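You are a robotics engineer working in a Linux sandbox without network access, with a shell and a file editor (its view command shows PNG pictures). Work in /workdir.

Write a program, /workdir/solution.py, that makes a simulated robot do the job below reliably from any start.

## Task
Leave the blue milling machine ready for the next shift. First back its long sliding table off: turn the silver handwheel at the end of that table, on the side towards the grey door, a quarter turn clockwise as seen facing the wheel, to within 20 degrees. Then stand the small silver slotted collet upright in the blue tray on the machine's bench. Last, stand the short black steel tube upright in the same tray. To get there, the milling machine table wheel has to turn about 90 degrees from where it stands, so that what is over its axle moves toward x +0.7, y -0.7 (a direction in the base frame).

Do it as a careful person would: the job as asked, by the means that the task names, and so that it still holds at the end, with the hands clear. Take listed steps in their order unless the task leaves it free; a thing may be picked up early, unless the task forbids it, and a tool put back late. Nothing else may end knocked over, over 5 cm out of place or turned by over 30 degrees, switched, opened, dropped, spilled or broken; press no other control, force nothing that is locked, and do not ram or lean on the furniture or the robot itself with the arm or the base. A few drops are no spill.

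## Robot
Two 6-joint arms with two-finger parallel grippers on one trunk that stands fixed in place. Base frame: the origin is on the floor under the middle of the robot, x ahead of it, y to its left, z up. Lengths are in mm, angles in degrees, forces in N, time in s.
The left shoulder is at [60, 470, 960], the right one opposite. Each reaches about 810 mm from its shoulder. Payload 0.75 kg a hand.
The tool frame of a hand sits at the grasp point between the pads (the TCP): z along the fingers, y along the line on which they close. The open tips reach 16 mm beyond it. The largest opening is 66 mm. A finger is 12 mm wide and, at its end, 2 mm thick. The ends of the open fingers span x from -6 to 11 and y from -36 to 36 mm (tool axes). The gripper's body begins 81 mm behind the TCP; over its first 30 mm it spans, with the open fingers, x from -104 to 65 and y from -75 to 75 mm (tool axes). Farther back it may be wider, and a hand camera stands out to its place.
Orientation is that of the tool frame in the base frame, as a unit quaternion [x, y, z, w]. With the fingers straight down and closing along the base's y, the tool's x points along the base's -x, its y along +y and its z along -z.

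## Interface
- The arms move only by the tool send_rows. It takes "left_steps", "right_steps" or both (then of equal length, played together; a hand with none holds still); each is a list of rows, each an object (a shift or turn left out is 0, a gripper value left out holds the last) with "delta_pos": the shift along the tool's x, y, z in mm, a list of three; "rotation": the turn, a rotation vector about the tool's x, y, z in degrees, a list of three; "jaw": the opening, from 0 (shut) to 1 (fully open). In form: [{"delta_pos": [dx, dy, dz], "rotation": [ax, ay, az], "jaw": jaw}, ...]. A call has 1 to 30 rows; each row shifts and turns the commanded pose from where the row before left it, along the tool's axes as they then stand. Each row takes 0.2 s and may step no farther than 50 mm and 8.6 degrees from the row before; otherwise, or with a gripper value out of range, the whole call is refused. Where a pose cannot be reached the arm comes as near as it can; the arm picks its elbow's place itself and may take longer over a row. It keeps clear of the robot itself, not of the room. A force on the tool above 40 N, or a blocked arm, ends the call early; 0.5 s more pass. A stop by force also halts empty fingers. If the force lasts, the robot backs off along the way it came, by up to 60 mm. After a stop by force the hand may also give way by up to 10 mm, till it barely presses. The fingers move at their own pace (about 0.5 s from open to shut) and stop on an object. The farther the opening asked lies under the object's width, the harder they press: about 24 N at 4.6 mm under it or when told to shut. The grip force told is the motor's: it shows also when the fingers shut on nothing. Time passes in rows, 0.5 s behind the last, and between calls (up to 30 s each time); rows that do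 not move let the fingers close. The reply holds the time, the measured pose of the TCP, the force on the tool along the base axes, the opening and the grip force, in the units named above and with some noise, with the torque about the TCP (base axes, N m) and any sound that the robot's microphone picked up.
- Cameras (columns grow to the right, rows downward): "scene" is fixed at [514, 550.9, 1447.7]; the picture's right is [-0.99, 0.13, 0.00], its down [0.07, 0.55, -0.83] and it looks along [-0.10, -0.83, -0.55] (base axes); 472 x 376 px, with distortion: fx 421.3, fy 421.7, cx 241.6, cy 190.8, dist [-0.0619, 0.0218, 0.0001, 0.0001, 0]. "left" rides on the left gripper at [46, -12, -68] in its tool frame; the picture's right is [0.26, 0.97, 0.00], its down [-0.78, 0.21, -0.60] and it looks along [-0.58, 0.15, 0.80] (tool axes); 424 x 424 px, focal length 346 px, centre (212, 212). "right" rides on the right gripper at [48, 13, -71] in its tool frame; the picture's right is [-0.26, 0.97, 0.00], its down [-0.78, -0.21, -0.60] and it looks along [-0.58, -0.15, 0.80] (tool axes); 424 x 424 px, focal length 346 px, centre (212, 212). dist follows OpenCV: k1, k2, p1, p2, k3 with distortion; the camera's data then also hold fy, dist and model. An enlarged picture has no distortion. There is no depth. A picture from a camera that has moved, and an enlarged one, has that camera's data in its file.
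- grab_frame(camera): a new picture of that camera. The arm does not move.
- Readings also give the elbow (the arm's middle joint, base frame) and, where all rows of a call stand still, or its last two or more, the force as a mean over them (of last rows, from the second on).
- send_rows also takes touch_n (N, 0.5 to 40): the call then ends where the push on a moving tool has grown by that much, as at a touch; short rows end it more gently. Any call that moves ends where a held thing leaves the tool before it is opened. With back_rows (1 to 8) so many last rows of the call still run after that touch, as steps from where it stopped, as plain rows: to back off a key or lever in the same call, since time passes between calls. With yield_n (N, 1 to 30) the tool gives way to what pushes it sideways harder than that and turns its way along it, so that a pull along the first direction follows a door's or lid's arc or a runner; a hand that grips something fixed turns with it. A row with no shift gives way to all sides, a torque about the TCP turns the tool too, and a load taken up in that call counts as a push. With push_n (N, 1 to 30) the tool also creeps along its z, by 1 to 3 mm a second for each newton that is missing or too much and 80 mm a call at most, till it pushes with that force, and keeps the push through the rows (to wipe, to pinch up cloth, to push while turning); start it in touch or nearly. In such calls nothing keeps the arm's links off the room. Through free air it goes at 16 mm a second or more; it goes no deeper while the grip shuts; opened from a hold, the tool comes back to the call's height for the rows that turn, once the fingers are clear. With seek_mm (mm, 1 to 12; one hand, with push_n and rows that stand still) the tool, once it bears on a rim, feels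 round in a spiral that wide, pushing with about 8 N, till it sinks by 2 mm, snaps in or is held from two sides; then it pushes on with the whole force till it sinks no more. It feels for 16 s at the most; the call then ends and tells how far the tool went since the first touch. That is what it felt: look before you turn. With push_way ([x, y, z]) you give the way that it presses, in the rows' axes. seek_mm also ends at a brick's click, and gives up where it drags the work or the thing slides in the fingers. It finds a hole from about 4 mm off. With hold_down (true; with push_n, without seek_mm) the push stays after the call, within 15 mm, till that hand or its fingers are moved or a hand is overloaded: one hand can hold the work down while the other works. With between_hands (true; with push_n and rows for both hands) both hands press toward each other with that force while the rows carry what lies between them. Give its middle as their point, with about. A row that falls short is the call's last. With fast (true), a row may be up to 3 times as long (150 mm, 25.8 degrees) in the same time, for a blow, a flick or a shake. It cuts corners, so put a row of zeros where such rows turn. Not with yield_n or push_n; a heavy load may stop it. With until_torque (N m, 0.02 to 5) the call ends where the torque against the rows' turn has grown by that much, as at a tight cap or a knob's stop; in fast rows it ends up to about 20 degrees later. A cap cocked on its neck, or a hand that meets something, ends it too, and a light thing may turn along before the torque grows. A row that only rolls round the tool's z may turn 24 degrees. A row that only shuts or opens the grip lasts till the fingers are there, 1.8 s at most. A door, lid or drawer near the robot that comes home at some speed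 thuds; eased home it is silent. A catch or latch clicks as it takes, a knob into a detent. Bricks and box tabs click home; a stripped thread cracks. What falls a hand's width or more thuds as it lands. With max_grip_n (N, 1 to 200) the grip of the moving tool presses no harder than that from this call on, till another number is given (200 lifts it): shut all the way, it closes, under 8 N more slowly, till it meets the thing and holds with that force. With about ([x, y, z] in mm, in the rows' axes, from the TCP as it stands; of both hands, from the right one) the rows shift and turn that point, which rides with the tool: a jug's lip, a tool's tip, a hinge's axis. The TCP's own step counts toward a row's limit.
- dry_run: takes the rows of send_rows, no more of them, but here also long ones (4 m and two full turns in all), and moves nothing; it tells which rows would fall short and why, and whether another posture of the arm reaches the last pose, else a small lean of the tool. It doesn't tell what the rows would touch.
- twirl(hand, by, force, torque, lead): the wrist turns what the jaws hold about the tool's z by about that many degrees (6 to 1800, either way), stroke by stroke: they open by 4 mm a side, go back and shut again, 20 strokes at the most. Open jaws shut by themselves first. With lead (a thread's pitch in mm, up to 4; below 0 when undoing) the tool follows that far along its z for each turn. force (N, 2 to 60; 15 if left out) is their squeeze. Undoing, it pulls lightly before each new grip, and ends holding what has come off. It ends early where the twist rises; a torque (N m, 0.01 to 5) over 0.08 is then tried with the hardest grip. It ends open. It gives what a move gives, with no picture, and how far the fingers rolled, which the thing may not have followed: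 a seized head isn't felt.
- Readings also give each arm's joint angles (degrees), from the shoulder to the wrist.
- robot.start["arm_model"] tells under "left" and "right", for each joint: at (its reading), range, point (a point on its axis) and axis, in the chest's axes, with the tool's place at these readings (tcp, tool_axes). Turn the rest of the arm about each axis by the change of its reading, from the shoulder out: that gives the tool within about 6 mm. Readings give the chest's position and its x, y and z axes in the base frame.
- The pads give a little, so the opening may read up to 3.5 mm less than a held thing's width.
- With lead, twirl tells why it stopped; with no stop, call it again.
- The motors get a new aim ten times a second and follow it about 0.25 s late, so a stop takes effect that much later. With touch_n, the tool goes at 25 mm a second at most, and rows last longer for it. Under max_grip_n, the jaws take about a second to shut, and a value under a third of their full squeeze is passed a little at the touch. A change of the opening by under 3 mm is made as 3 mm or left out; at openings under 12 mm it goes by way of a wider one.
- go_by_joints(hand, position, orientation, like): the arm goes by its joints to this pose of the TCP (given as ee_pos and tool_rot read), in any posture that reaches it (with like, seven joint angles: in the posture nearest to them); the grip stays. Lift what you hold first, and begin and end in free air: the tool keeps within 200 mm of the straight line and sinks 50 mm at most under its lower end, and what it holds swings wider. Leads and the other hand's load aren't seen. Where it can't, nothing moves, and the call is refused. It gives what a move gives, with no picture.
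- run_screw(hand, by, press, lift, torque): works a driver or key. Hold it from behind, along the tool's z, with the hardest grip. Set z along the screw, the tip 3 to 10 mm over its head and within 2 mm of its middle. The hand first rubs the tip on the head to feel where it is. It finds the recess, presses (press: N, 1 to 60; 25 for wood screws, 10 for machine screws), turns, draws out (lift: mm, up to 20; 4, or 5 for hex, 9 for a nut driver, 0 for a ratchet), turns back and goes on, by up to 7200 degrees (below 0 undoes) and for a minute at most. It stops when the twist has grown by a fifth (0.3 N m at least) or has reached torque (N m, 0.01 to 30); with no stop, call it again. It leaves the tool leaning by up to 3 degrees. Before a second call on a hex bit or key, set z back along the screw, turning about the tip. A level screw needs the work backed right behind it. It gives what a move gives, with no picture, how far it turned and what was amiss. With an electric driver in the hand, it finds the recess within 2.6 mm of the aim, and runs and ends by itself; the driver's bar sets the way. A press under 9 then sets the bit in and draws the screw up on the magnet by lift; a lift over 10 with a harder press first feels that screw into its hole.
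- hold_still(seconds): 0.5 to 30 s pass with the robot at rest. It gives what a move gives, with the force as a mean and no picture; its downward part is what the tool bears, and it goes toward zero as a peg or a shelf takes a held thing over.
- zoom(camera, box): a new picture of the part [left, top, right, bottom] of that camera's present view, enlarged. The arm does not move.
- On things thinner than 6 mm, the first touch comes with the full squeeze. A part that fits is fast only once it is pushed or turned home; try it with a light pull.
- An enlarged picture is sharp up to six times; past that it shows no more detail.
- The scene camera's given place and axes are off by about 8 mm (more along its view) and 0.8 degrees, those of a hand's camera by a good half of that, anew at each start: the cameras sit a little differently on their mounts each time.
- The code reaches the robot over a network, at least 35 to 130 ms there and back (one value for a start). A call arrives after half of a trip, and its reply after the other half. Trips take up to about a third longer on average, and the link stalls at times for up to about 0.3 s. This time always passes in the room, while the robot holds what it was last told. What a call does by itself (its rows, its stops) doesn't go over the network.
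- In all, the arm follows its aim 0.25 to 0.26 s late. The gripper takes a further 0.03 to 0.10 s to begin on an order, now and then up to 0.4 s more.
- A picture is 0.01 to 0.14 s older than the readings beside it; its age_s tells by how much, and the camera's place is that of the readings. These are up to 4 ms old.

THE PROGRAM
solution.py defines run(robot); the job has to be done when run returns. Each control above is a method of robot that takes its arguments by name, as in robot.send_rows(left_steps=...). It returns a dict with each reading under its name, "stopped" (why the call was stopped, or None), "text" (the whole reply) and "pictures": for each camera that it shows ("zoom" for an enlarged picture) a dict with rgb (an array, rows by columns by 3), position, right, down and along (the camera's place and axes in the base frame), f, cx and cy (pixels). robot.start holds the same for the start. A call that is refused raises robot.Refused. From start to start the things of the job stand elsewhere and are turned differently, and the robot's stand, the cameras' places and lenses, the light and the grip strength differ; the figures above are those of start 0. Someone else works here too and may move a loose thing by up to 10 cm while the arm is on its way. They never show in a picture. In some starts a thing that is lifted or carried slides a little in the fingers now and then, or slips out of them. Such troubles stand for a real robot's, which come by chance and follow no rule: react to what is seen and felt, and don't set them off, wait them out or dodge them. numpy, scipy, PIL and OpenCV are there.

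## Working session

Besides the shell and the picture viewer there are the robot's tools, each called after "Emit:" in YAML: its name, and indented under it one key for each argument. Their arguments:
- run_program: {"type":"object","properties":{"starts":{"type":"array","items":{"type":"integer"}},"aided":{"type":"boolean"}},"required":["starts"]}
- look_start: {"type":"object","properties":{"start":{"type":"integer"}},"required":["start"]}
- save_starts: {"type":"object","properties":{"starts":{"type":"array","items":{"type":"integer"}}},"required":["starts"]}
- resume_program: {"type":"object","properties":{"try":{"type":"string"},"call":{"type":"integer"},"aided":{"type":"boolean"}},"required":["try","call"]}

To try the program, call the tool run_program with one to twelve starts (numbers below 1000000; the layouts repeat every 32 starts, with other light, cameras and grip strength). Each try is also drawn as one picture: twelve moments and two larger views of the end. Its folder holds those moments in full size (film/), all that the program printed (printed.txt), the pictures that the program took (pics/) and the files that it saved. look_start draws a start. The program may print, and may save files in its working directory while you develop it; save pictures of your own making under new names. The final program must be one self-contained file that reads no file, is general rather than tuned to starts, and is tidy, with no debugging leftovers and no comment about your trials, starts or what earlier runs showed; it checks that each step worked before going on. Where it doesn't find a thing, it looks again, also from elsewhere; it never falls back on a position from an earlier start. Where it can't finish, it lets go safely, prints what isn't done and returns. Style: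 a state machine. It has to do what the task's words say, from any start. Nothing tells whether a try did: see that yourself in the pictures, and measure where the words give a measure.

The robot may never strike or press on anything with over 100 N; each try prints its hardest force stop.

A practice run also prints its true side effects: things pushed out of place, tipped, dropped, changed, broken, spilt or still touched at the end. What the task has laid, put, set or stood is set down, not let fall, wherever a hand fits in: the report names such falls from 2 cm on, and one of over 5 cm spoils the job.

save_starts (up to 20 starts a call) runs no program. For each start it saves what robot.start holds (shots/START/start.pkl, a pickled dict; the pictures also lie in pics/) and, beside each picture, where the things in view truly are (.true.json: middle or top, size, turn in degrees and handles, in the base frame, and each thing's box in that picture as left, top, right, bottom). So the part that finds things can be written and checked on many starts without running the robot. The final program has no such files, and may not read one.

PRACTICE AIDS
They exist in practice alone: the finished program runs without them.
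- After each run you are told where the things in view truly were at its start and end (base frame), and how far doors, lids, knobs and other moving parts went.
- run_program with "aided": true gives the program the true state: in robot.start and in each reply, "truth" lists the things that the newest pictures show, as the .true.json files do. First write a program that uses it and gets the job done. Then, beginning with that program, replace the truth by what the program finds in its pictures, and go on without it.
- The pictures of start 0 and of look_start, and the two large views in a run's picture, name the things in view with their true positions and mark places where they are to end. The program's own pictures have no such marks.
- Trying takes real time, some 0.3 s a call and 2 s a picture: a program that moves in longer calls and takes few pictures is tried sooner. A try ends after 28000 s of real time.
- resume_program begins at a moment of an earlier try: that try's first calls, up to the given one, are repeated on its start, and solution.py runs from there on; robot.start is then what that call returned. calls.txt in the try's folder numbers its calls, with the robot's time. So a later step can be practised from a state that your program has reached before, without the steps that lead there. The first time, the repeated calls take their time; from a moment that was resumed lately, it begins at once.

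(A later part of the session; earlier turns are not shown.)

Emit:
run_program:
  starts: [127,155,137,20,29]
  aided: true

```text
start 127: the program ran to its end; ended at 22 s after 17 calls; force stops 0; side effects: none; picture: runs/032_start127/film.png
truly, at the start (base frame, mm): milling machine table wheel middle [757.0, -202.0, 1046.0], turned to -0.0 degrees (shut -7200.0, open 7200.0); collet middle [291.0, -72.0, 867.0], turned -140.0 degrees; out tray top [488.0, -175.0, 855.0], turned -11.0 degrees; steel spacer middle [274.0, -185.0, 880.0], turned 16.0 degrees; aluminium block middle [420.0, 530.0, 870.0], turned -80.0 degrees; aluminium block middle [480.0, 440.0, 870.0], turned -10.0 degrees; swarf curl middle [467.0, 520.0, 854.0], turned -7.0 degrees; chip brush middle [307.0, 500.0, 854.0], turned -86.0 degrees; steel block middle [530.0, 560.0, 870.0], turned -85.0 degrees; dispatch tray middle [488.0, -175.0, 871.0], turned -11.0 degrees; swarf curl middle [640.0, 440.0, 855.0], turned -15.0 degrees; swarf curl middle [736.0, 488.0, 855.0], turned -20.0 degrees; swarf curl middle [756.0, 370.0, 854.0], turned -60.0 degrees
truly, at the end (base frame, mm): milling machine table wheel middle [757.0, -202.0, 1046.0], turned to -0.0 degrees (shut -7200.0, open 7200.0); collet middle [291.0, -72.0, 867.0], turned -140.0 degrees; out tray top [488.0, -175.0, 855.0], turned -11.0 degrees; steel spacer middle [274.0, -185.0, 880.0], turned 16.0 degrees; dispatch tray middle [488.0, -175.0, 871.0], turned -11.0 degrees; chip brush middle [307.0, 500.0, 854.0], turned -86.0 degrees; aluminium block middle [420.0, 530.0, 870.0], turned -80.0 degrees; aluminium block middle [480.0, 440.0, 870.0], turned -10.0 degrees
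truly, parts that move: milling machine table wheel turns from -7200 (shut) to 7200 (open) degrees: -0 at the start, -0 to -0 on the way, -0 at the end

start 155: the program ran to its end; ended at 22 s after 17 calls; force stops 0; side effects: none; picture: runs/032_start155/film.png
truly, at the start (base frame, mm): milling machine table wheel middle [747.0, -325.0, 1046.0], turned to -0.0 degrees (shut -7200.0, open 7200.0); collet middle [438.0, 55.0, 867.0], turned -125.0 degrees; out tray top [628.0, -148.0, 855.0], turned 18.0 degrees; steel spacer middle [549.0, -63.0, 880.0], turned -75.0 degrees; dispatch tray middle [628.0, -148.0, 871.0], turned 18.0 degrees
truly, at the end (base frame, mm): milling machine table wheel middle [747.0, -325.0, 1046.0], turned to -0.0 degrees (shut -7200.0, open 7200.0); collet middle [438.0, 55.0, 867.0], turned -125.0 degrees; out tray top [628.0, -148.0, 855.0], turned 18.0 degrees; steel spacer middle [549.0, -63.0, 880.0], turned -75.0 degrees
truly, parts that move: milling machine table wheel turns from -7200 (shut) to 7200 (open) degrees: -0 at the start, -0 to -0 on the way, -0 at the end

start 137: the program ran to its end; ended at 22 s after 17 calls; force stops 0; side effects: none; picture: runs/032_start137/film.png
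truly, at the start (base frame, mm): milling machine table wheel middle [807.0, -152.0, 1046.0], turned to -0.0 degrees (shut -7200.0, open 7200.0); collet middle [379.0, -128.0, 867.0], turned 77.0 degrees; out tray top [611.0, -129.0, 855.0], turned 18.0 degrees; steel spacer middle [373.0, -17.0, 880.0], turned 88.0 degrees; dispatch tray middle [611.0, -129.0, 871.0], turned 18.0 degrees
truly, at the end (base frame, mm): milling machine table wheel middle [807.0, -152.0, 1046.0], turned to -0.0 degrees (shut -7200.0, open 7200.0); collet middle [379.0, -128.0, 867.0], turned 77.0 degrees; out tray top [611.0, -129.0, 855.0], turned 18.0 degrees; steel spacer middle [373.0, -17.0, 880.0], turned 88.0 degrees; chip brush middle [357.0, 550.0, 854.0], turned -86.0 degrees
truly, parts that move: milling machine table wheel turns from -7200 (shut) to 7200 (open) degrees: -0 at the start, -0 to -0 on the way, -0 at the end

start 20: the program ran to its end; ended at 28 s after 17 calls; force stops 0; side effects: none; picture: runs/032_start20/film.png
truly, at the start (base frame, mm): milling machine table wheel middle [605.0, -537.0, 1046.0], turned to -0.0 degrees (shut -7200.0, open 7200.0); collet middle [346.0, -158.0, 867.0], turned 20.0 degrees; out tray top [525.0, -365.0, 854.0], turned -149.0 degrees; steel spacer middle [392.0, -189.0, 880.0], turned -80.0 degrees
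truly, at the end (base frame, mm): milling machine table wheel middle [605.0, -537.0, 1046.0], turned to -0.0 degrees (shut -7200.0, open 7200.0); collet middle [346.0, -158.0, 867.0], turned 20.0 degrees; out tray top [525.0, -365.0, 854.0], turned -149.0 degrees; steel spacer middle [392.0, -189.0, 880.0], turned -80.0 degrees
truly, parts that move: milling machine table wheel turns from -7200 (shut) to 7200 (open) degrees: -0 at the start, -0 to -0 on the way, -0 at the end

start 29: the program ran to its end; ended at 28 s after 17 calls; force stops 0; side effects: none; picture: runs/032_start29/film.png
truly, at the start (base frame, mm): milling machine table wheel middle [676.0, -395.0, 1046.0], turned to -0.0 degrees (shut -7200.0, open 7200.0); collet middle [385.0, -21.0, 867.0], turned 77.0 degrees; out tray top [605.0, -226.0, 854.0], turned -65.0 degrees; steel spacer middle [514.0, -100.0, 880.0], turned -31.0 degrees
truly, at the end (base frame, mm): milling machine table wheel middle [676.0, -395.0, 1046.0], turned to -0.0 degrees (shut -7200.0, open 7200.0); collet middle [385.0, -21.0, 867.0], turned 77.0 degrees; out tray top [605.0, -226.0, 854.0], turned -65.0 degrees; steel spacer middle [514.0, -100.0, 880.0], turned -31.0 degrees
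truly, parts that move: milling machine table wheel turns from -7200 (shut) to 7200 (open) degrees: -0 at the start, -0 to -0 on the way, -0 at the end
```

```bash
cd /workdir/dev; ls; cat build.sh; wc -l p*.py; cat p4_find.py
```

```text
build.sh
bundle.py
dbg.py
e1.py
e2.py
e3.py
e4.py
e5.py
e6.py
e7.py
ed.py
exp_common.py
hookA.py
hookB.py
hookC.py
kin.py
log.py
old
p1_geom.py
p2_vision.py
p3_models.py
p4_find.py
p5_arm.py
p6_room.py
p7_plan.py
p8_job.py
t1.py
t10.py
t11.py
t12.py
t13.py
t14.py
t15.py
t16.py
t17.py
t18.py
t19.py
t2.py
t20.py
t21.py
t22.py
t3.py
t4.py
t5.py
t6.py
t7.py
t8.py
t9.py
topple.py
#!/bin/sh
cd /workdir/dev; cat p1_geom.py p2_vision.py p3_models.py p4_find.py p5_arm.py p6_room.py p7_plan.py p8_job.py "$@" > ../solution.py; python -m pyflakes ../solution.py 2>/dev/null || python -m py_compile ../solution.py
  134 p1_geom.py
  210 p2_vision.py
  140 p3_models.py
  150 p4_find.py
  250 p5_arm.py
  195 p6_room.py
  183 p7_plan.py
  527 p8_job.py
 1789 total


# ---------------------------------------------------------------- finding things in a picture

SCENE_CAMERA_SD = (8, 8, 8, 0.8, 0.8, 0.8)
HAND_CAMERA_SD = (4, 4, 4, 2, 2, 2)
NO_FIT = Fit(None, None, 0.0, 0.0)
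AT_HUB = pose(HUB[:3, 3])


def slid(view, frame, shift):
    """The frame moved level so that its origin's image moves by the shift."""
    eye, ray = view.camera[:3, 3], view.ray(view.pixels(frame[:3, 3]) + shift)
    if abs(ray[2]) < 0.1:
        return frame
    return pose(eye + ray * (frame[2, 3] - eye[2]) / ray[2], frame[:3, :3])


def best_apart(scored, count, distance, angle=360.0):
    """The best of (score, frame) pairs, leaving out those that repeat a better one."""
    chosen = []
    for score, frame in sorted(scored, key=lambda pair: -pair[0]):
        if score > 0 and all(np.linalg.norm(frame[:3, 3] - other[:3, 3]) > distance
                             or np.linalg.norm(turn_of(frame[:3, :3].T @ other[:3, :3])) > angle for other in chosen):
            chosen.append(frame)
            if len(chosen) == count:
                break
    return chosen


def best_fit(fits, least_share=0.0):
    return max((fit for fit in fits if fit.share >= least_share), key=lambda fit: fit.score, default=NO_FIT)


def track(view, model, frames, reach, thing_sd, camera_sd=(0,) * 6, least_share=0.3):
    """The best fit of a thing that is within `reach` mm of where the frames, which differ in spin, have it."""
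    origin = frames[0][:3, 3]
    ray = origin - view.camera[:3, 3]
    count = int(reach / np.linalg.norm(ray) / 0.035 + 0.5)
    scored = []
    for frame, k in itertools.product(frames, range(-count, count + 1)):
        guess = nudged(frame, ray * 0.035 * k)
        score, shift = view.scan(model, guess, reach * view.scale(origin), least_share)
        scored.append((score, view.shifted(guess, shift)))
    return best_fit([view.fit(model, pose(origin, found[:3, :3]), thing_sd, camera_sd, found, (9, 6, 4, 3, 3, 2, 2))
                     for found in best_apart(scored, 4, 3, 10)], least_share)


def search(view, model, guesses, reach, thing_sd, keep=6, angle=360.0, least_share=0.45):
    """Scans within `reach` mm of each guess, fits the most promising and gives the best fit."""
    scored = []
    for guess in guesses:
        if view.shows(view.pixels(guess[:3, 3]), -reach * view.scale(guess[:3, 3])):
            score, shift = view.scan(model, guess, reach * view.scale(guess[:3, 3]), least_share)
            scored.append((score, slid(view, guess, shift)))
    fits = []
    for frame in best_apart(scored, keep, 8, angle):
        _, shift = view.scan(model, frame, 8, least_share)
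        fits.append(view.fit(model, frame, thing_sd, toward=view.shifted(frame, shift)))
    return best_fit(fits, least_share)


def find_mill(view, shoulders, camera_sd):
    """The mill's pose, searched wherever an arm could reach both its wheel and its bench."""
    scored = []
    for x, y in itertools.product(range(200, 1100, 80), range(-1000, 1001, 80)):
        hub = np.array([x, y, HUB[2, 3]])
        if not view.shows(view.pixels(hub), -20) or min(np.linalg.norm(hub - s) for s in shoulders) > 950:
            continue
        for yaw in range(0, 360, 10):
            mill = pose((x, y, 0), turn([0, 0, yaw]))
            if min(np.linalg.norm(place(mill, (-350, 60, BENCH_Z)) - s) for s in shoulders) < 800 \
                    and place(mill, (-100, 400, 0))[0] > 300:
                score, shift = view.scan(table_end_edges, mill, 50 * view.scale(hub))
                scored.append((score, slid(view, mill @ AT_HUB, shift) @ inverse(AT_HUB)))
    rescored = []
    for mill in best_apart(scored, 16, 30, 12):
        for yaw in range(-8, 9, 2):
            guess = nudged(mill, spin=(0, 0, yaw))
            score, shift = view.scan(mill_edges, guess, 10, 0.15)
            rescored.append((score, slid(view, guess @ AT_HUB, shift) @ inverse(AT_HUB)))
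    fits = [view.fit(mill_edges, mill, (30, 30, 0, 0, 0, 3), camera_sd, reaches=(8, 6, 5, 4, 3, 3, 2, 2))
            for mill in best_apart(rescored, 6, 10, 1.5)]
    return best_fit(fits)


def crank_angle(mill, wheel):
    return heading((inverse(mill @ HUB) @ wheel)[:3, 0])


def find_wheel(view, mill, angles, reach):
    """The fit of the wheel within `reach` mm of where the mill has it, with its crank near one of the angles."""
    thing_sd = (reach / 4, reach / 4, 0, 0, 0, 8)
    rim = track(view, rim_edges, [mill @ HUB], reach, thing_sd, HAND_CAMERA_SD)
    if rim is NO_FIT:
        return NO_FIT
    hub, scored = place(view.camera @ inverse(rim.camera), rim.pose[:3, 3]), []
    for angle, tilt, yaw in itertools.product(angles, (-4, 0, 4), (-4, 0, 4)):
        guess = pose(hub, mill[:3, :3] @ turn([tilt, 0, yaw]) @ wheel_frame(angle)[:3, :3])
        score, shift = view.scan(wheel_edges, guess, 6)
        scored.append((score, view.shifted(guess, shift)))
    return best_fit(view.fit(wheel_edges, mill @ wheel_frame(crank_angle(mill, found)), thing_sd, HAND_CAMERA_SD, found)
                    for found in best_apart(scored, 10, 5, 7))


def bench_spots(step):
    """Places on the free top of the bench's end, in the mill's frame."""
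    (x0, x1), (y0, y1) = BENCH_END
    spots = np.array(list(itertools.product(np.arange(x0 + step / 2, x1, step),
                                            np.arange(y0 + step / 2, y1, step), [BENCH_Z])))
    return spots[np.minimum(FOOT.distance(spots + UP * 20), BASE.distance(spots + UP * 20)) > -step / 2]


def find_tray(view, mill):
    guesses = [mill @ pose(spot, turn([0, 0, yaw])) for spot in bench_spots(70) if spot[1] < 160
               for yaw in range(0, 180, 6)]
    return search(view, tray_edges, guesses, 45, (15, 15, 1, 0.5, 0.5, 5), angle=4, least_share=0.3)


def spun(thing, frame):
    return [frame @ pose(axes=turn([0, 0, spin])) for spin in thing.spins]


def standing(thing, foot, end=0):
    return pose(foot + UP * thing.height / 2, turn([end, 0, 0]))


def lying(thing, foot, azimuth):
    """The thing on its side, with its top toward the azimuth."""
    return pose(foot + UP * thing.body.corners[:, 0].max(), aim(azimuth, 90))


def on_its_side(frame):
    return abs(frame[2, 2]) < 0.9


def find_thing(view, thing, feet, enough):
    """The best fit of the thing near one of the feet's places: upright or, if that scores too little, fallen."""
    guesses = [frame for foot in feet for frame in spun(thing, standing(thing, foot))]
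    upright = search(view, thing.edges, guesses, 45, (10, 10, 2, 1, 1, 10), angle=10)
    if upright.score >= enough or view.scale(feet[0]) < 0.8:
        return upright
    guesses = [lying(thing, foot, azimuth) for foot in feet for azimuth in range(0, 360 // len(thing.ends), 15)]
    guesses += [standing(thing, foot, 180) for foot in feet if 180 not in thing.ends]
    rough = search(view, thing.edges, guesses, 45, (10, 10, 2, 4, 4, 8), keep=12, angle=20, least_share=0.75)
    if rough.pose is None:
        return upright
    either_way = [spun(thing, rough.pose @ pose(axes=turn([end, 0, 0]))) for end in (0, 180)]
    return best_fit([upright] + [track(view, thing.edges, frames, 3, (5, 5, 2, 4, 4, 4), least_share=0.75)
                                 for frames in either_way])
```

```bash
cd /workdir/dev; cat p8_job.py
```

```text
# ---------------------------------------------------------------- the job, as a state machine

WHEEL_TURN = -90.0                      # clockwise as seen facing the wheel
WHEEL_TOLERANCE, LONGEST_STROKE = 7.0, 54.0
CRANK_SQUEEZE = 12.0
THINGS = (COLLET, TUBE)                 # in the order in which they go into the tray
STEPS = ("turn the wheel", "stand the collet in the tray", "stand the tube in the tray", "see that both stand")
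AHEAD = np.array(list(itertools.product(range(400, 851, 90), range(-500, 201, 100), (850, 1050))), float)
MILL_SEEN, SEEN, FOUND = 0.33, 0.4, 0.52    # least scores: of the mill, of what is expected, of what is searched for
MOST_SETBACKS = 12                      # for one step of the job

State = enum.Enum("State", "PARK FIND_MILL READ_WHEEL GRIP_CRANK TURN_CRANK SURVEY PLAN APPROACH GRASP CARRY SET_DOWN "
                           "RELEASE CHECK RECOVER PUT_ASIDE PUT_DOWN WITHDRAW REPORT DONE")
WAY_OUT = {State.PUT_ASIDE: State.PUT_DOWN, State.PUT_DOWN: State.REPORT, State.WITHDRAW: State.REPORT}


class Job:
    """Each state is the method of its name and returns the next state.

    A Setback leads to RECOVER, and after too many of them to PUT_ASIDE, which begins the way out.
    """

    def __init__(self, robot):
        self.robot = robot
        self.arms = [Arm(robot, "right"), Arm(robot, "left")]
        self.room = Room(self.arms)
        self.overview = View(robot.start["pictures"]["scene"])
        self.step = 0                   # how many of the STEPS are done
        self.setbacks = Counter()
        self.in_doubt = False           # whether what is in the tray has to be looked at again
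        self.crank_start = self.stroke_end = self.detour = self.move = self.load = self.target = None

    def run(self):
        state = State.PARK
        while state is not State.DONE:
            try:
                state = getattr(self, state.name.lower())()
            except (Setback, self.robot.Refused) as trouble:
                print("%s: %s" % (state.name, trouble))
                self.setbacks[self.step] += 1
                state = WAY_OUT.get(state, State.RECOVER if self.tries <= MOST_SETBACKS else State.PUT_ASIDE)

    @property
    def tries(self):
        return self.setbacks[self.step]

    @property
    def thing(self):
        return THINGS[self.step - 1]

    # ---- moving

    def use(self, arm):
        if arm is not self.arm:
            self.rest(self.arm)
            self.arm = arm

    def travel(self, arm, goal):
        for _ in range(4):
            if gap(arm.tool, goal) < 8 and np.linalg.norm(turn_of(goal[:3, :3].T @ arm.tool[:3, :3])) < 3:
                return
            if self.room.mill is None:
                path = arm.swing(arm.posture, arm.joints(goal)[0])
            else:
                path = self.room.route(arm, goal, self.load if arm is self.arm else None)
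            if path is None:
                raise Setback("there is no clear way for the %s arm" % arm.side)
            stopped = arm.play(path)
            self.check_hold()
            if not stopped:
                return
            if not arm.stretched:
                break
        raise Setback("the %s arm was stopped on its way" % arm.side)

    def settle(self, goal, tolerance):
        """Goes straight to the goal and corrects until the tool is there or meets something."""
        arm = self.arm
        for _ in range(4):
            if gap(arm.tool, goal) < tolerance:
                return
            stopped = arm.glide(goal)
            self.check_hold()
            if stopped and not arm.stretched:
                break
        if gap(arm.tool, goal) > tolerance + 6:
            self.room.vain_poses.append(goal)
            raise Setback("the %s hand stays %.0f mm from its aim" % (arm.side, gap(arm.tool, goal)))

    def get_clear(self, goal):
        """Goes straight to the goal or, if the arm cannot, swings up from its shoulder."""
        if self.arm.can_glide(goal):
            self.settle(goal, 10)
        else:
            self.arm.play(self.arm.swing(self.arm.posture, self.arm.posture + [0, 8, 0, 0, 0, 0]))

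    def lower(self, tool, deepest):
        """Goes down from the tool pose until the hand is stopped, or stays behind its aim, as the load is borne."""
        arm = self.arm
        for depth in np.arange(1, deepest, 4):
            goal = raised(tool, -depth)
            stopped = arm.glide(goal, 4, learn=False)
            self.check_hold()
            borne = not arm.stretched if stopped else depth > 1 and arm.tool[2, 3] - goal[2, 3] > 8
            if borne:
                return
        raise Setback("the %s does not come to rest" % self.load.thing.name)

    def let_go(self, opening):
        """Opens the fingers that far if they grip something, draws them back unless they are clear, and opens them."""
        arm, self.load = self.arm, None
        if arm.gripping:
            arm.relax()
            centred = arm.tool
            arm.set_jaws(opening)
            self.settle(centred, 10)
        if self.room.clearance(arm, arm.posture[None], FULL_OPENING, travelling=True)[0] < MARGIN:
            self.get_clear(backed(arm.tool, 65))
        if arm.opening < FULL_OPENING - 3:
            arm.set_jaws(FULL_OPENING)

    def rest(self, arm):
        """Draws the arm in to its shoulder, out of the scene camera's way."""
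        work = AHEAD if self.room.mill is None else place(self.room.mill, [*bench_spots(60), HUB[:3, 3]])
        tools = [arm.drawn_in(azimuth, 0) for azimuth in (arm.first_azimuth, arm.first_azimuth / 2, 0)]
        hidden = [arm.body(arm.joints(tool)).hides(work, self.overview.camera[:3, 3]).mean() for tool in tools]
        self.travel(arm, tools[np.argmin(np.round(hidden, 1))])

    def check_hold(self):
        if self.load and not self.arm.gripping:
            thing, frame, self.load = self.load.thing, self.arm.tool @ self.load.grip, None
            self.room.things[thing] = pose((*frame[:2, 3], BENCH_Z + thing.height / 2), frame[:3, :3])
            raise Setback("the %s has left the fingers" % thing.name)

    # ---- looking

    def leeway(self, reach):
        """How far round its expected place something is looked for: farther after each setback."""
        return reach + 10 * min(self.tries, 3)

    def scene_view(self, point=None):
        """The scene camera's view, enlarged round the point if one is given."""
        if point is None:
            picture = self.robot.grab_frame(camera="scene")["pictures"]["scene"]
        else:
            size, seen_at = self.overview.size, place(inverse(self.room.scene_error), point)
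            half = size / size[1] * min(110 * self.overview.scale(seen_at), size[1] / 4)
            middle = np.clip(self.overview.pixels(seen_at), half, size - half)
            box = [int(round(edge)) for edge in (*(middle - half), *(middle + half))]
            picture = self.robot.zoom(camera="scene", box=box)["pictures"]["zoom"]
        arms = [(np.eye(4), [arm.body() for arm in self.arms])]
        return View(picture, self.room.scene_error @ given_camera(picture), arms)

    def hand_view(self):
        view = self.arm.view(self.arm.picture())
        if self.load:
            self.room.things[self.load.thing] = self.arm.tool @ self.load.grip
        return view

    def vantage(self, arm, point, distance, side, leave_out=()):
        """Where to look at the point from; after each setback it is another place."""
        elsewhere = turn(UP * 110 * self.tries) @ [0.4 * (self.tries > 0), 0, 0]
        return choose_vantage(self.room, arm, point, distance, unit(side) + elsewhere, self.load, leave_out)

    def go_to_see(self, point, distance, side, leave_out=()):
        vantage = self.vantage(self.arm, point, distance, side, leave_out)
        if not np.isfinite(vantage.cost):
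            raise Setback("the %s hand cannot get a view of that place" % self.arm.side)
        self.travel(self.arm, vantage.tool)

    def adopt(self, view, fit, frame):
        """Learns where the hand is, and shifts the whole room, from the fit of something expected in the frame."""
        self.arm.adopt(fit.camera)
        view.move_to(fit.camera)
        self.room.shift(pose((fit.pose - frame)[:3, 3]))

    def sight_wheel(self, reach, span):
        """Finds the wheel again, and its crank within `span` degrees of where it was."""
        room, view = self.room, self.hand_view()
        last = room.crank or 0.0
        fit = find_wheel(view, room.mill, last + np.arange(-span, span + 1, 5), reach)
        if fit.score < SEEN:
            raise Setback("the wheel is not where it was")
        room.crank = last + (crank_angle(room.mill, fit.pose) - last + 180) % 360 - 180
        self.adopt(view, fit, room.mill @ HUB)

    def sight_thing(self, view, thing, reach):
        frame = self.room.things[thing]
        fallen = 4 * on_its_side(frame)
        fit = track(view.behind(self.room.screens([thing])), thing.edges, spun(thing, frame), reach,
                    (reach / 4, reach / 4, 0, fallen, fallen, 6), HAND_CAMERA_SD)
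        if fit.score < SEEN:
            raise Setback("the %s is not where it was" % thing.name)
        self.adopt(view, fit, frame)
        self.room.things[thing] = fit.pose

    def sight_tray(self, view, reach):
        """The fit of the tray in the hand's view; only a good one is taken over."""
        fit = track(view.behind(self.room.screens(["tray"])), tray_edges, [self.room.tray], reach,
                    (reach / 4, reach / 4, 0, 0, 0, 0), HAND_CAMERA_SD, 0.12)
        if fit.score >= SEEN:
            self.adopt(view, fit, self.room.tray)
        return fit

    def sight_load(self, view):
        """Measures how the thing sits in the fingers, in which it may have slid or swung, unless its foot is hidden."""
        thing, tool = self.load.thing, self.arm.tool
        frames = spun(thing, tool @ self.load.grip)
        if self.room.hidden(frames[0][:3, 3] - UP * (thing.height / 2 - 2), view.camera[None, :3, 3], [thing]).any():
            return
        unmoved = view.behind([]).fit(thing.edges, frames[0], (0.5,) * 6, reaches=(2, 2))
        fit = track(view, thing.edges, frames, 10, (4, 4, 4, 6, 6, 6))
        if fit.score < FOUND or not between_pads(thing, inverse(tool) @ fit.pose):
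            frames = [nudged(frame, spin=tool[:3, 1] * swing) for frame in frames for swing in range(-72, 73, 12)]
            fit = track(view, thing.edges, frames, 18, (8, 8, 8, 6, 6, 6))
        if fit.score >= max(FOUND, unmoved.score + 0.06) and between_pads(thing, inverse(tool) @ fit.pose):
            self.load = Load(thing, inverse(tool) @ fit.pose)

    def sight_load_from_afar(self):
        """Learns where the hand is from where the scene camera sees its load, if it does."""
        arm, thing, frame = self.arm, self.load.thing, self.arm.tool @ self.load.grip
        view = self.scene_view(frame[:3, 3]).behind(self.room.screens([thing]))
        fit = track(view, thing.edges, spun(thing, frame), 14, (5, 5, 3, 2, 2, 6))
        if fit.score >= FOUND:
            arm.adopt(pose((fit.pose - frame)[:3, 3]) @ arm.tool @ arm.mount)

    def bench_views(self, missing, guesses):
        """Views of the bench for as long as they are asked for: from the scene camera, then from the hand.

        They go first to where what is still missing was last, and to the best guesses for it.
        """
        last = {"tray": self.room.tray, **self.room.things}

        def points():
            for what in list(missing):
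                for frame in (last.get(what), guesses[what].pose):
                    if what in missing and frame is not None:
                        yield frame[:3, 3]
            yield from place(self.room.mill, bench_spots(150))

        yield self.scene_view()
        yield from map(self.scene_view, points())
        for point in points():
            if np.isfinite(self.vantage(self.arm, point, 270, UP, missing).cost):
                self.go_to_see(point, 270, UP, missing)
                yield self.hand_view()

    # ---- states: getting ready

    def park(self):
        for arm in self.arms:
            arm.view(self.robot.start["pictures"][arm.side])
            self.rest(arm)
            arm.view(arm.picture())
        return State.FIND_MILL

    def find_mill(self):
        """Looks for the mill with the scene camera; after a setback also with a hand, each time another way."""
        room, view, shoulders = self.room, self.scene_view(), [arm.shoulder for arm in self.arms]
        fit = find_mill(view, shoulders, SCENE_CAMERA_SD)
        if fit.score >= MILL_SEEN:
            room.scene_error = fit.camera @ inverse(view.camera) @ room.scene_error
        elif self.tries:
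            self.use(self.arms[self.tries // 4 % 2])
            self.travel(self.arm, self.arm.drawn_in(self.arm.azimuth(AHEAD.mean(0)) + 20 * (self.tries % 3 - 1), 35))
            fit = find_mill(self.hand_view(), shoulders, HAND_CAMERA_SD)
        if fit.score < MILL_SEEN:
            raise Setback("the milling machine is not to be seen")
        room.mill = fit.pose
        return State.READ_WHEEL

    # ---- states: the wheel

    def read_wheel(self):
        """Reads the crank's angle, which counts only if it agrees with where the crank was left."""
        room, expected = self.room, self.room.crank
        hub, front = place(room.mill, HUB[:3, 3] - [0, 30, 0]), room.mill[:3, :3] @ [-0.4, -1, 0.4]
        self.use(min(self.arms, key=lambda arm: self.vantage(arm, hub, 230, front).cost))
        self.go_to_see(hub, 230, front)
        self.sight_wheel(45, 180)
        if expected is not None and abs(room.crank - expected) > 15:
            raise Setback("the crank is not where it was")
        left = WHEEL_TURN if self.crank_start is None else self.crank_start + WHEEL_TURN - room.crank
        if abs(left) < WHEEL_TOLERANCE + self.tries / 2:
            self.step += 1
            return State.SURVEY
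        self.stroke_end = room.crank + left / np.ceil(abs(left) / LONGEST_STROKE)
        return State.GRIP_CRANK

    def grip_crank(self):
        room, expected = self.room, self.room.crank
        arm, hold = plan_stroke(room, self.arms, self.stroke_end)
        self.use(arm)
        self.travel(arm, backed(hold, 60))
        self.sight_wheel(35, 60)
        if abs(room.crank - expected) > 15:
            raise Setback("the crank is not where it was")
        if self.crank_start is None:
            self.crank_start = (room.crank + expected) / 2
        hold = plan_stroke(room, [arm], self.stroke_end)[1]
        self.travel(arm, backed(hold, 60))
        self.settle(backed(hold, 25), 6)
        offset = hold[:3, 3] - crank_point(room, room.crank)
        self.sight_wheel(10, 5)
        self.settle(pose(crank_point(room, room.crank) + offset, hold[:3, :3]), 3)
        arm.set_jaws(0, CRANK_SQUEEZE)
        if not CRANK_RADIUS < arm.opening < 2.5 * CRANK_RADIUS:
            raise Setback("the fingers missed the crank")
        return State.TURN_CRANK

    def turn_crank(self):
        """Takes the crank round in short moves, leaning on it the more the farther it has trailed."""
        room, arm = self.room, self.arm
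        angles = np.linspace(room.crank, self.stroke_end, int(abs(self.stroke_end - room.crank) / 1.5) + 2)
        whole = crank_paths(room, arm, arm.posture[None], angles)[:, 0]
        pads = carried(arm.forward(whole)[0] @ arm.error, [PAD])[:, 0]
        done, push, brace = 0, 6.0, 0.1
        for _ in range(14):
            ahead = min(done + 8, len(angles) - 1)
            path = crank_paths(room, arm, arm.posture[None], np.linspace(angles[done], angles[ahead], 4))[1:, 0]
            if min(whole[:, 2].min(), path[:, 2].min()) < 1:
                raise Setback("the hand cannot follow the crank from this grip")
            way = unit(crank_point(room, angles[ahead]) - crank_point(room, angles[done]))
            stopped = arm.play(path - [0, 0, brace, 0, 0, 0], push * arm.leaning(path[-1], way), learn=False)
            done = np.argmin(np.linalg.norm(pads - place(arm.tool, PAD), axis=1))
            room.crank = angles[done]
            if done >= len(angles) - 3 or not arm.gripping:
                break
            if stopped:
                brace += 0.25
            else:
                push = np.clip(push + 0.7 * (ahead - done) * np.linalg.norm(pads[1] - pads[0]), 0, 35)
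        self.let_go(FULL_OPENING)
        if done < len(angles) / 2:
            raise Setback("the wheel did not follow the hand")
        return State.READ_WHEEL

    # ---- states: the loose things

    def survey(self):
        """Finds the tray, the things that are still to be moved and, when in doubt, those already in the tray."""
        room = self.room
        missing = ["tray", *([] if self.load else THINGS if self.in_doubt else THINGS[self.step - 1:])]
        guesses = dict.fromkeys(missing, NO_FIT)
        if not self.load:
            self.rest(self.arm)
        for view in self.bench_views(missing, guesses):
            for what in list(missing):
                view.behind(room.screens(missing))
                if what == "tray":
                    fit = find_tray(view, room.mill)
                else:
                    fit = find_thing(view, what, place(room.mill, bench_spots(70)), FOUND)
                if fit is NO_FIT or not room.has_place_for(fit.pose, missing):
                    continue
                guesses[what] = best_fit([guesses[what], fit])
                if fit.score >= FOUND:
                    room.put(what, fit.pose, view.camera[:3, 3])
                    missing.remove(what)
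            if not missing:
                break
        if "tray" in missing:
            raise Setback("the tray is not to be found")
        if self.load:
            return State.CARRY
        for k, thing in enumerate(THINGS):
            if thing not in missing and not room.stands_in_tray(thing):
                self.step = min(self.step, k + 1)
        self.in_doubt = bool(missing)
        if self.step > len(THINGS) and not missing:
            self.step += 1
            return State.WITHDRAW
        if self.step > len(THINGS) or self.thing in missing:
            raise Setback("the %s is not to be found" % missing[-1].name)
        return State.PLAN

    def plan(self):
        room, thing = self.room, self.thing
        self.detour = 8 if on_its_side(room.things[thing]) else 50
        self.move = plan_move(room, thing, *all_targets(room, thing, self.detour))
        if self.move is None:
            raise Setback("no arm can take the %s" % thing.name)
        self.use(self.move.arm)
        return State.APPROACH

    def pick_pose(self):
        return aligned(self.move.pick, self.move.grip, self.room.things[self.thing])

    def approach(self):
        thing, middle = self.thing, self.room.things[self.thing][:3, 3]
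        self.go_to_see(middle, 200, unit(place(self.move.pick, self.arm.mount[:3, 3]) - middle) + UP, [thing])
        self.sight_thing(self.hand_view(), thing, self.leeway(36))
        pick = choose_pick(self.room, self.arm, thing, self.move.grip)
        if not np.isfinite(pick.cost):
            raise Setback("the %s cannot be taken as planned" % thing.name)
        self.move = self.move._replace(pick=pick.tool)
        return State.GRASP

    def grasp(self):
        thing, arm = self.thing, self.arm
        self.travel(arm, backed(self.pick_pose(), 70))
        arm.set_jaws(approach_opening(thing, self.room.things[thing]))
        self.sight_thing(self.hand_view(), thing, self.leeway(18))
        self.room.vain_poses.append(self.pick_pose())
        for back, tolerance in ((32, 3), (0, 2)):
            self.settle(backed(self.pick_pose(), back), tolerance)
            self.sight_thing(self.hand_view(), thing, 8)
        self.settle(self.pick_pose(), 2.5)
        grip = inverse(arm.tool) @ self.room.things[thing]
        arm.set_jaws(0)
        if not -6 < arm.opening - 2 * thing.radius < 4:
            raise Setback("the fingers missed the middle of the %s" % thing.name)
        self.room.vain_poses.clear()
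        self.load = Load(thing, nudged(grip, (0, -grip[1, 3], 0)))
        self.get_clear(raised(arm.tool, 45))
        return State.CARRY

    def carry(self):
        room, thing = self.room, self.thing
        self.sight_load(self.hand_view())
        choice = choose_place(room, self.arm, self.load, *all_targets(room, thing, self.detour))
        if not np.isfinite(choice.cost):
            raise Setback("the %s cannot be set down from this grip" % thing.name)
        self.move = self.move._replace(place=choice.tool)
        self.target = inverse(room.mill) @ choice.tool @ self.load.grip
        self.travel(self.arm, raised(choice.tool, 55))
        return State.SET_DOWN

    def place_pose(self):
        return aligned(self.move.place, self.load.grip, self.room.mill @ self.target)

    def set_down(self):
        room, grip = self.room, self.load.grip
        view = self.scene_view().behind(room.screens(["tray", self.thing]))
        from_afar = track(view, tray_edges, [room.tray], 5, (3, 3, 1, 0, 0, 2), least_share=0.25)
        confirmed = from_afar.score >= SEEN and gap(from_afar.pose, room.tray) < 6
        if not confirmed and from_afar.share > 0.5 + 0.1 * self.tries:
            raise Setback("the tray is not where it was")
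        for height, reach in ((28, self.leeway(18)), (8, 9), (0, 6)):
            view = self.hand_view()
            from_near = self.sight_tray(view, reach)
            self.sight_load(view)
            if gap(grip, self.load.grip) > 5 or angle_between(grip[:3, 2], self.load.grip[:3, 2]) > 9:
                raise Setback("the %s has slid in the fingers" % self.thing.name)
            if not confirmed and from_near.score < SEEN and from_near.share > 0.25 + 0.05 * self.tries:
                raise Setback("the tray is not where it was")
            if from_near.score < SEEN and height:
                self.sight_load_from_afar()
            if height:
                self.settle(raised(self.place_pose(), height), 2.5)
        self.lower(self.place_pose(), 48)
        return State.RELEASE

    def release(self):
        room, thing, view = self.room, self.thing, self.hand_view()
        self.sight_tray(view, 6)
        self.sight_load(view)
        frame, target = self.arm.tool @ self.load.grip, room.mill @ self.target
        if frame[2, 3] - target[2, 3] > 17 or angle_between(frame[:3, 2], target[:3, 2]) > 13:
            room.vain_poses.append(self.arm.tool)
            raise Setback("the %s does not rest on its foot" % thing.name)
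        room.things[thing] = pose((*frame[:2, 3], target[2, 3]), target[:3, :3])
        self.step += 1
        self.let_go(release_opening(thing))
        return State.CHECK

    def check(self):
        """Sees from above whether the things that were let go of stand in the tray."""
        for thing in THINGS[:self.step - 1]:
            self.go_to_see(self.room.things[thing][:3, 3], 230, UP, [thing])
            view = self.hand_view()
            self.sight_tray(view, 22)
            self.sight_thing(view, thing, 18)
            if not self.room.stands_in_tray(thing):
                raise Setback("the %s does not stand in the tray" % thing.name)
        if self.step <= len(THINGS):
            return State.SURVEY
        self.step += 1
        return State.WITHDRAW

    # ---- states: trouble, and the way out

    def recover(self):
        arm = self.arm
        arm.forget_lag()
        if self.room.mill is None:
            return State.FIND_MILL
        self.in_doubt = True
        if self.load:
            self.get_clear(raised(arm.tool, max(BENCH_Z + 85 - arm.tool[2, 3], 0)))
        elif arm.opening < FULL_OPENING - 3:
            self.let_go(arm.opening + 16)
        return State.SURVEY if self.step else State.READ_WHEEL

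    def put_aside(self):
        """Takes a load that is still held to a free place on the bench."""
        if self.load:
            choice = choose_place(self.room, self.arm, self.load, *bench_targets(self.room, self.load.thing))
            if np.isfinite(choice.cost):
                self.travel(self.arm, raised(choice.tool, 25))
        return State.PUT_DOWN

    def put_down(self):
        if self.load:
            self.lower(self.arm.tool, self.arm.tool[2, 3] - BENCH_Z + 35)
        return State.WITHDRAW

    def withdraw(self):
        if self.arm.opening < FULL_OPENING - 3:
            self.let_go(self.arm.opening + 16)
        self.rest(self.arm)
        return State.REPORT

    def report(self):
        if self.step < len(STEPS):
            print("Not done: %s." % "; ".join(STEPS[self.step:]))
        else:
            print("Done: the wheel is turned by %.0f degrees, and the collet and the tube stand in the tray."
                  % (self.crank_start - self.room.crank))
        return State.DONE


def run(robot):
    Job(robot).run()
```

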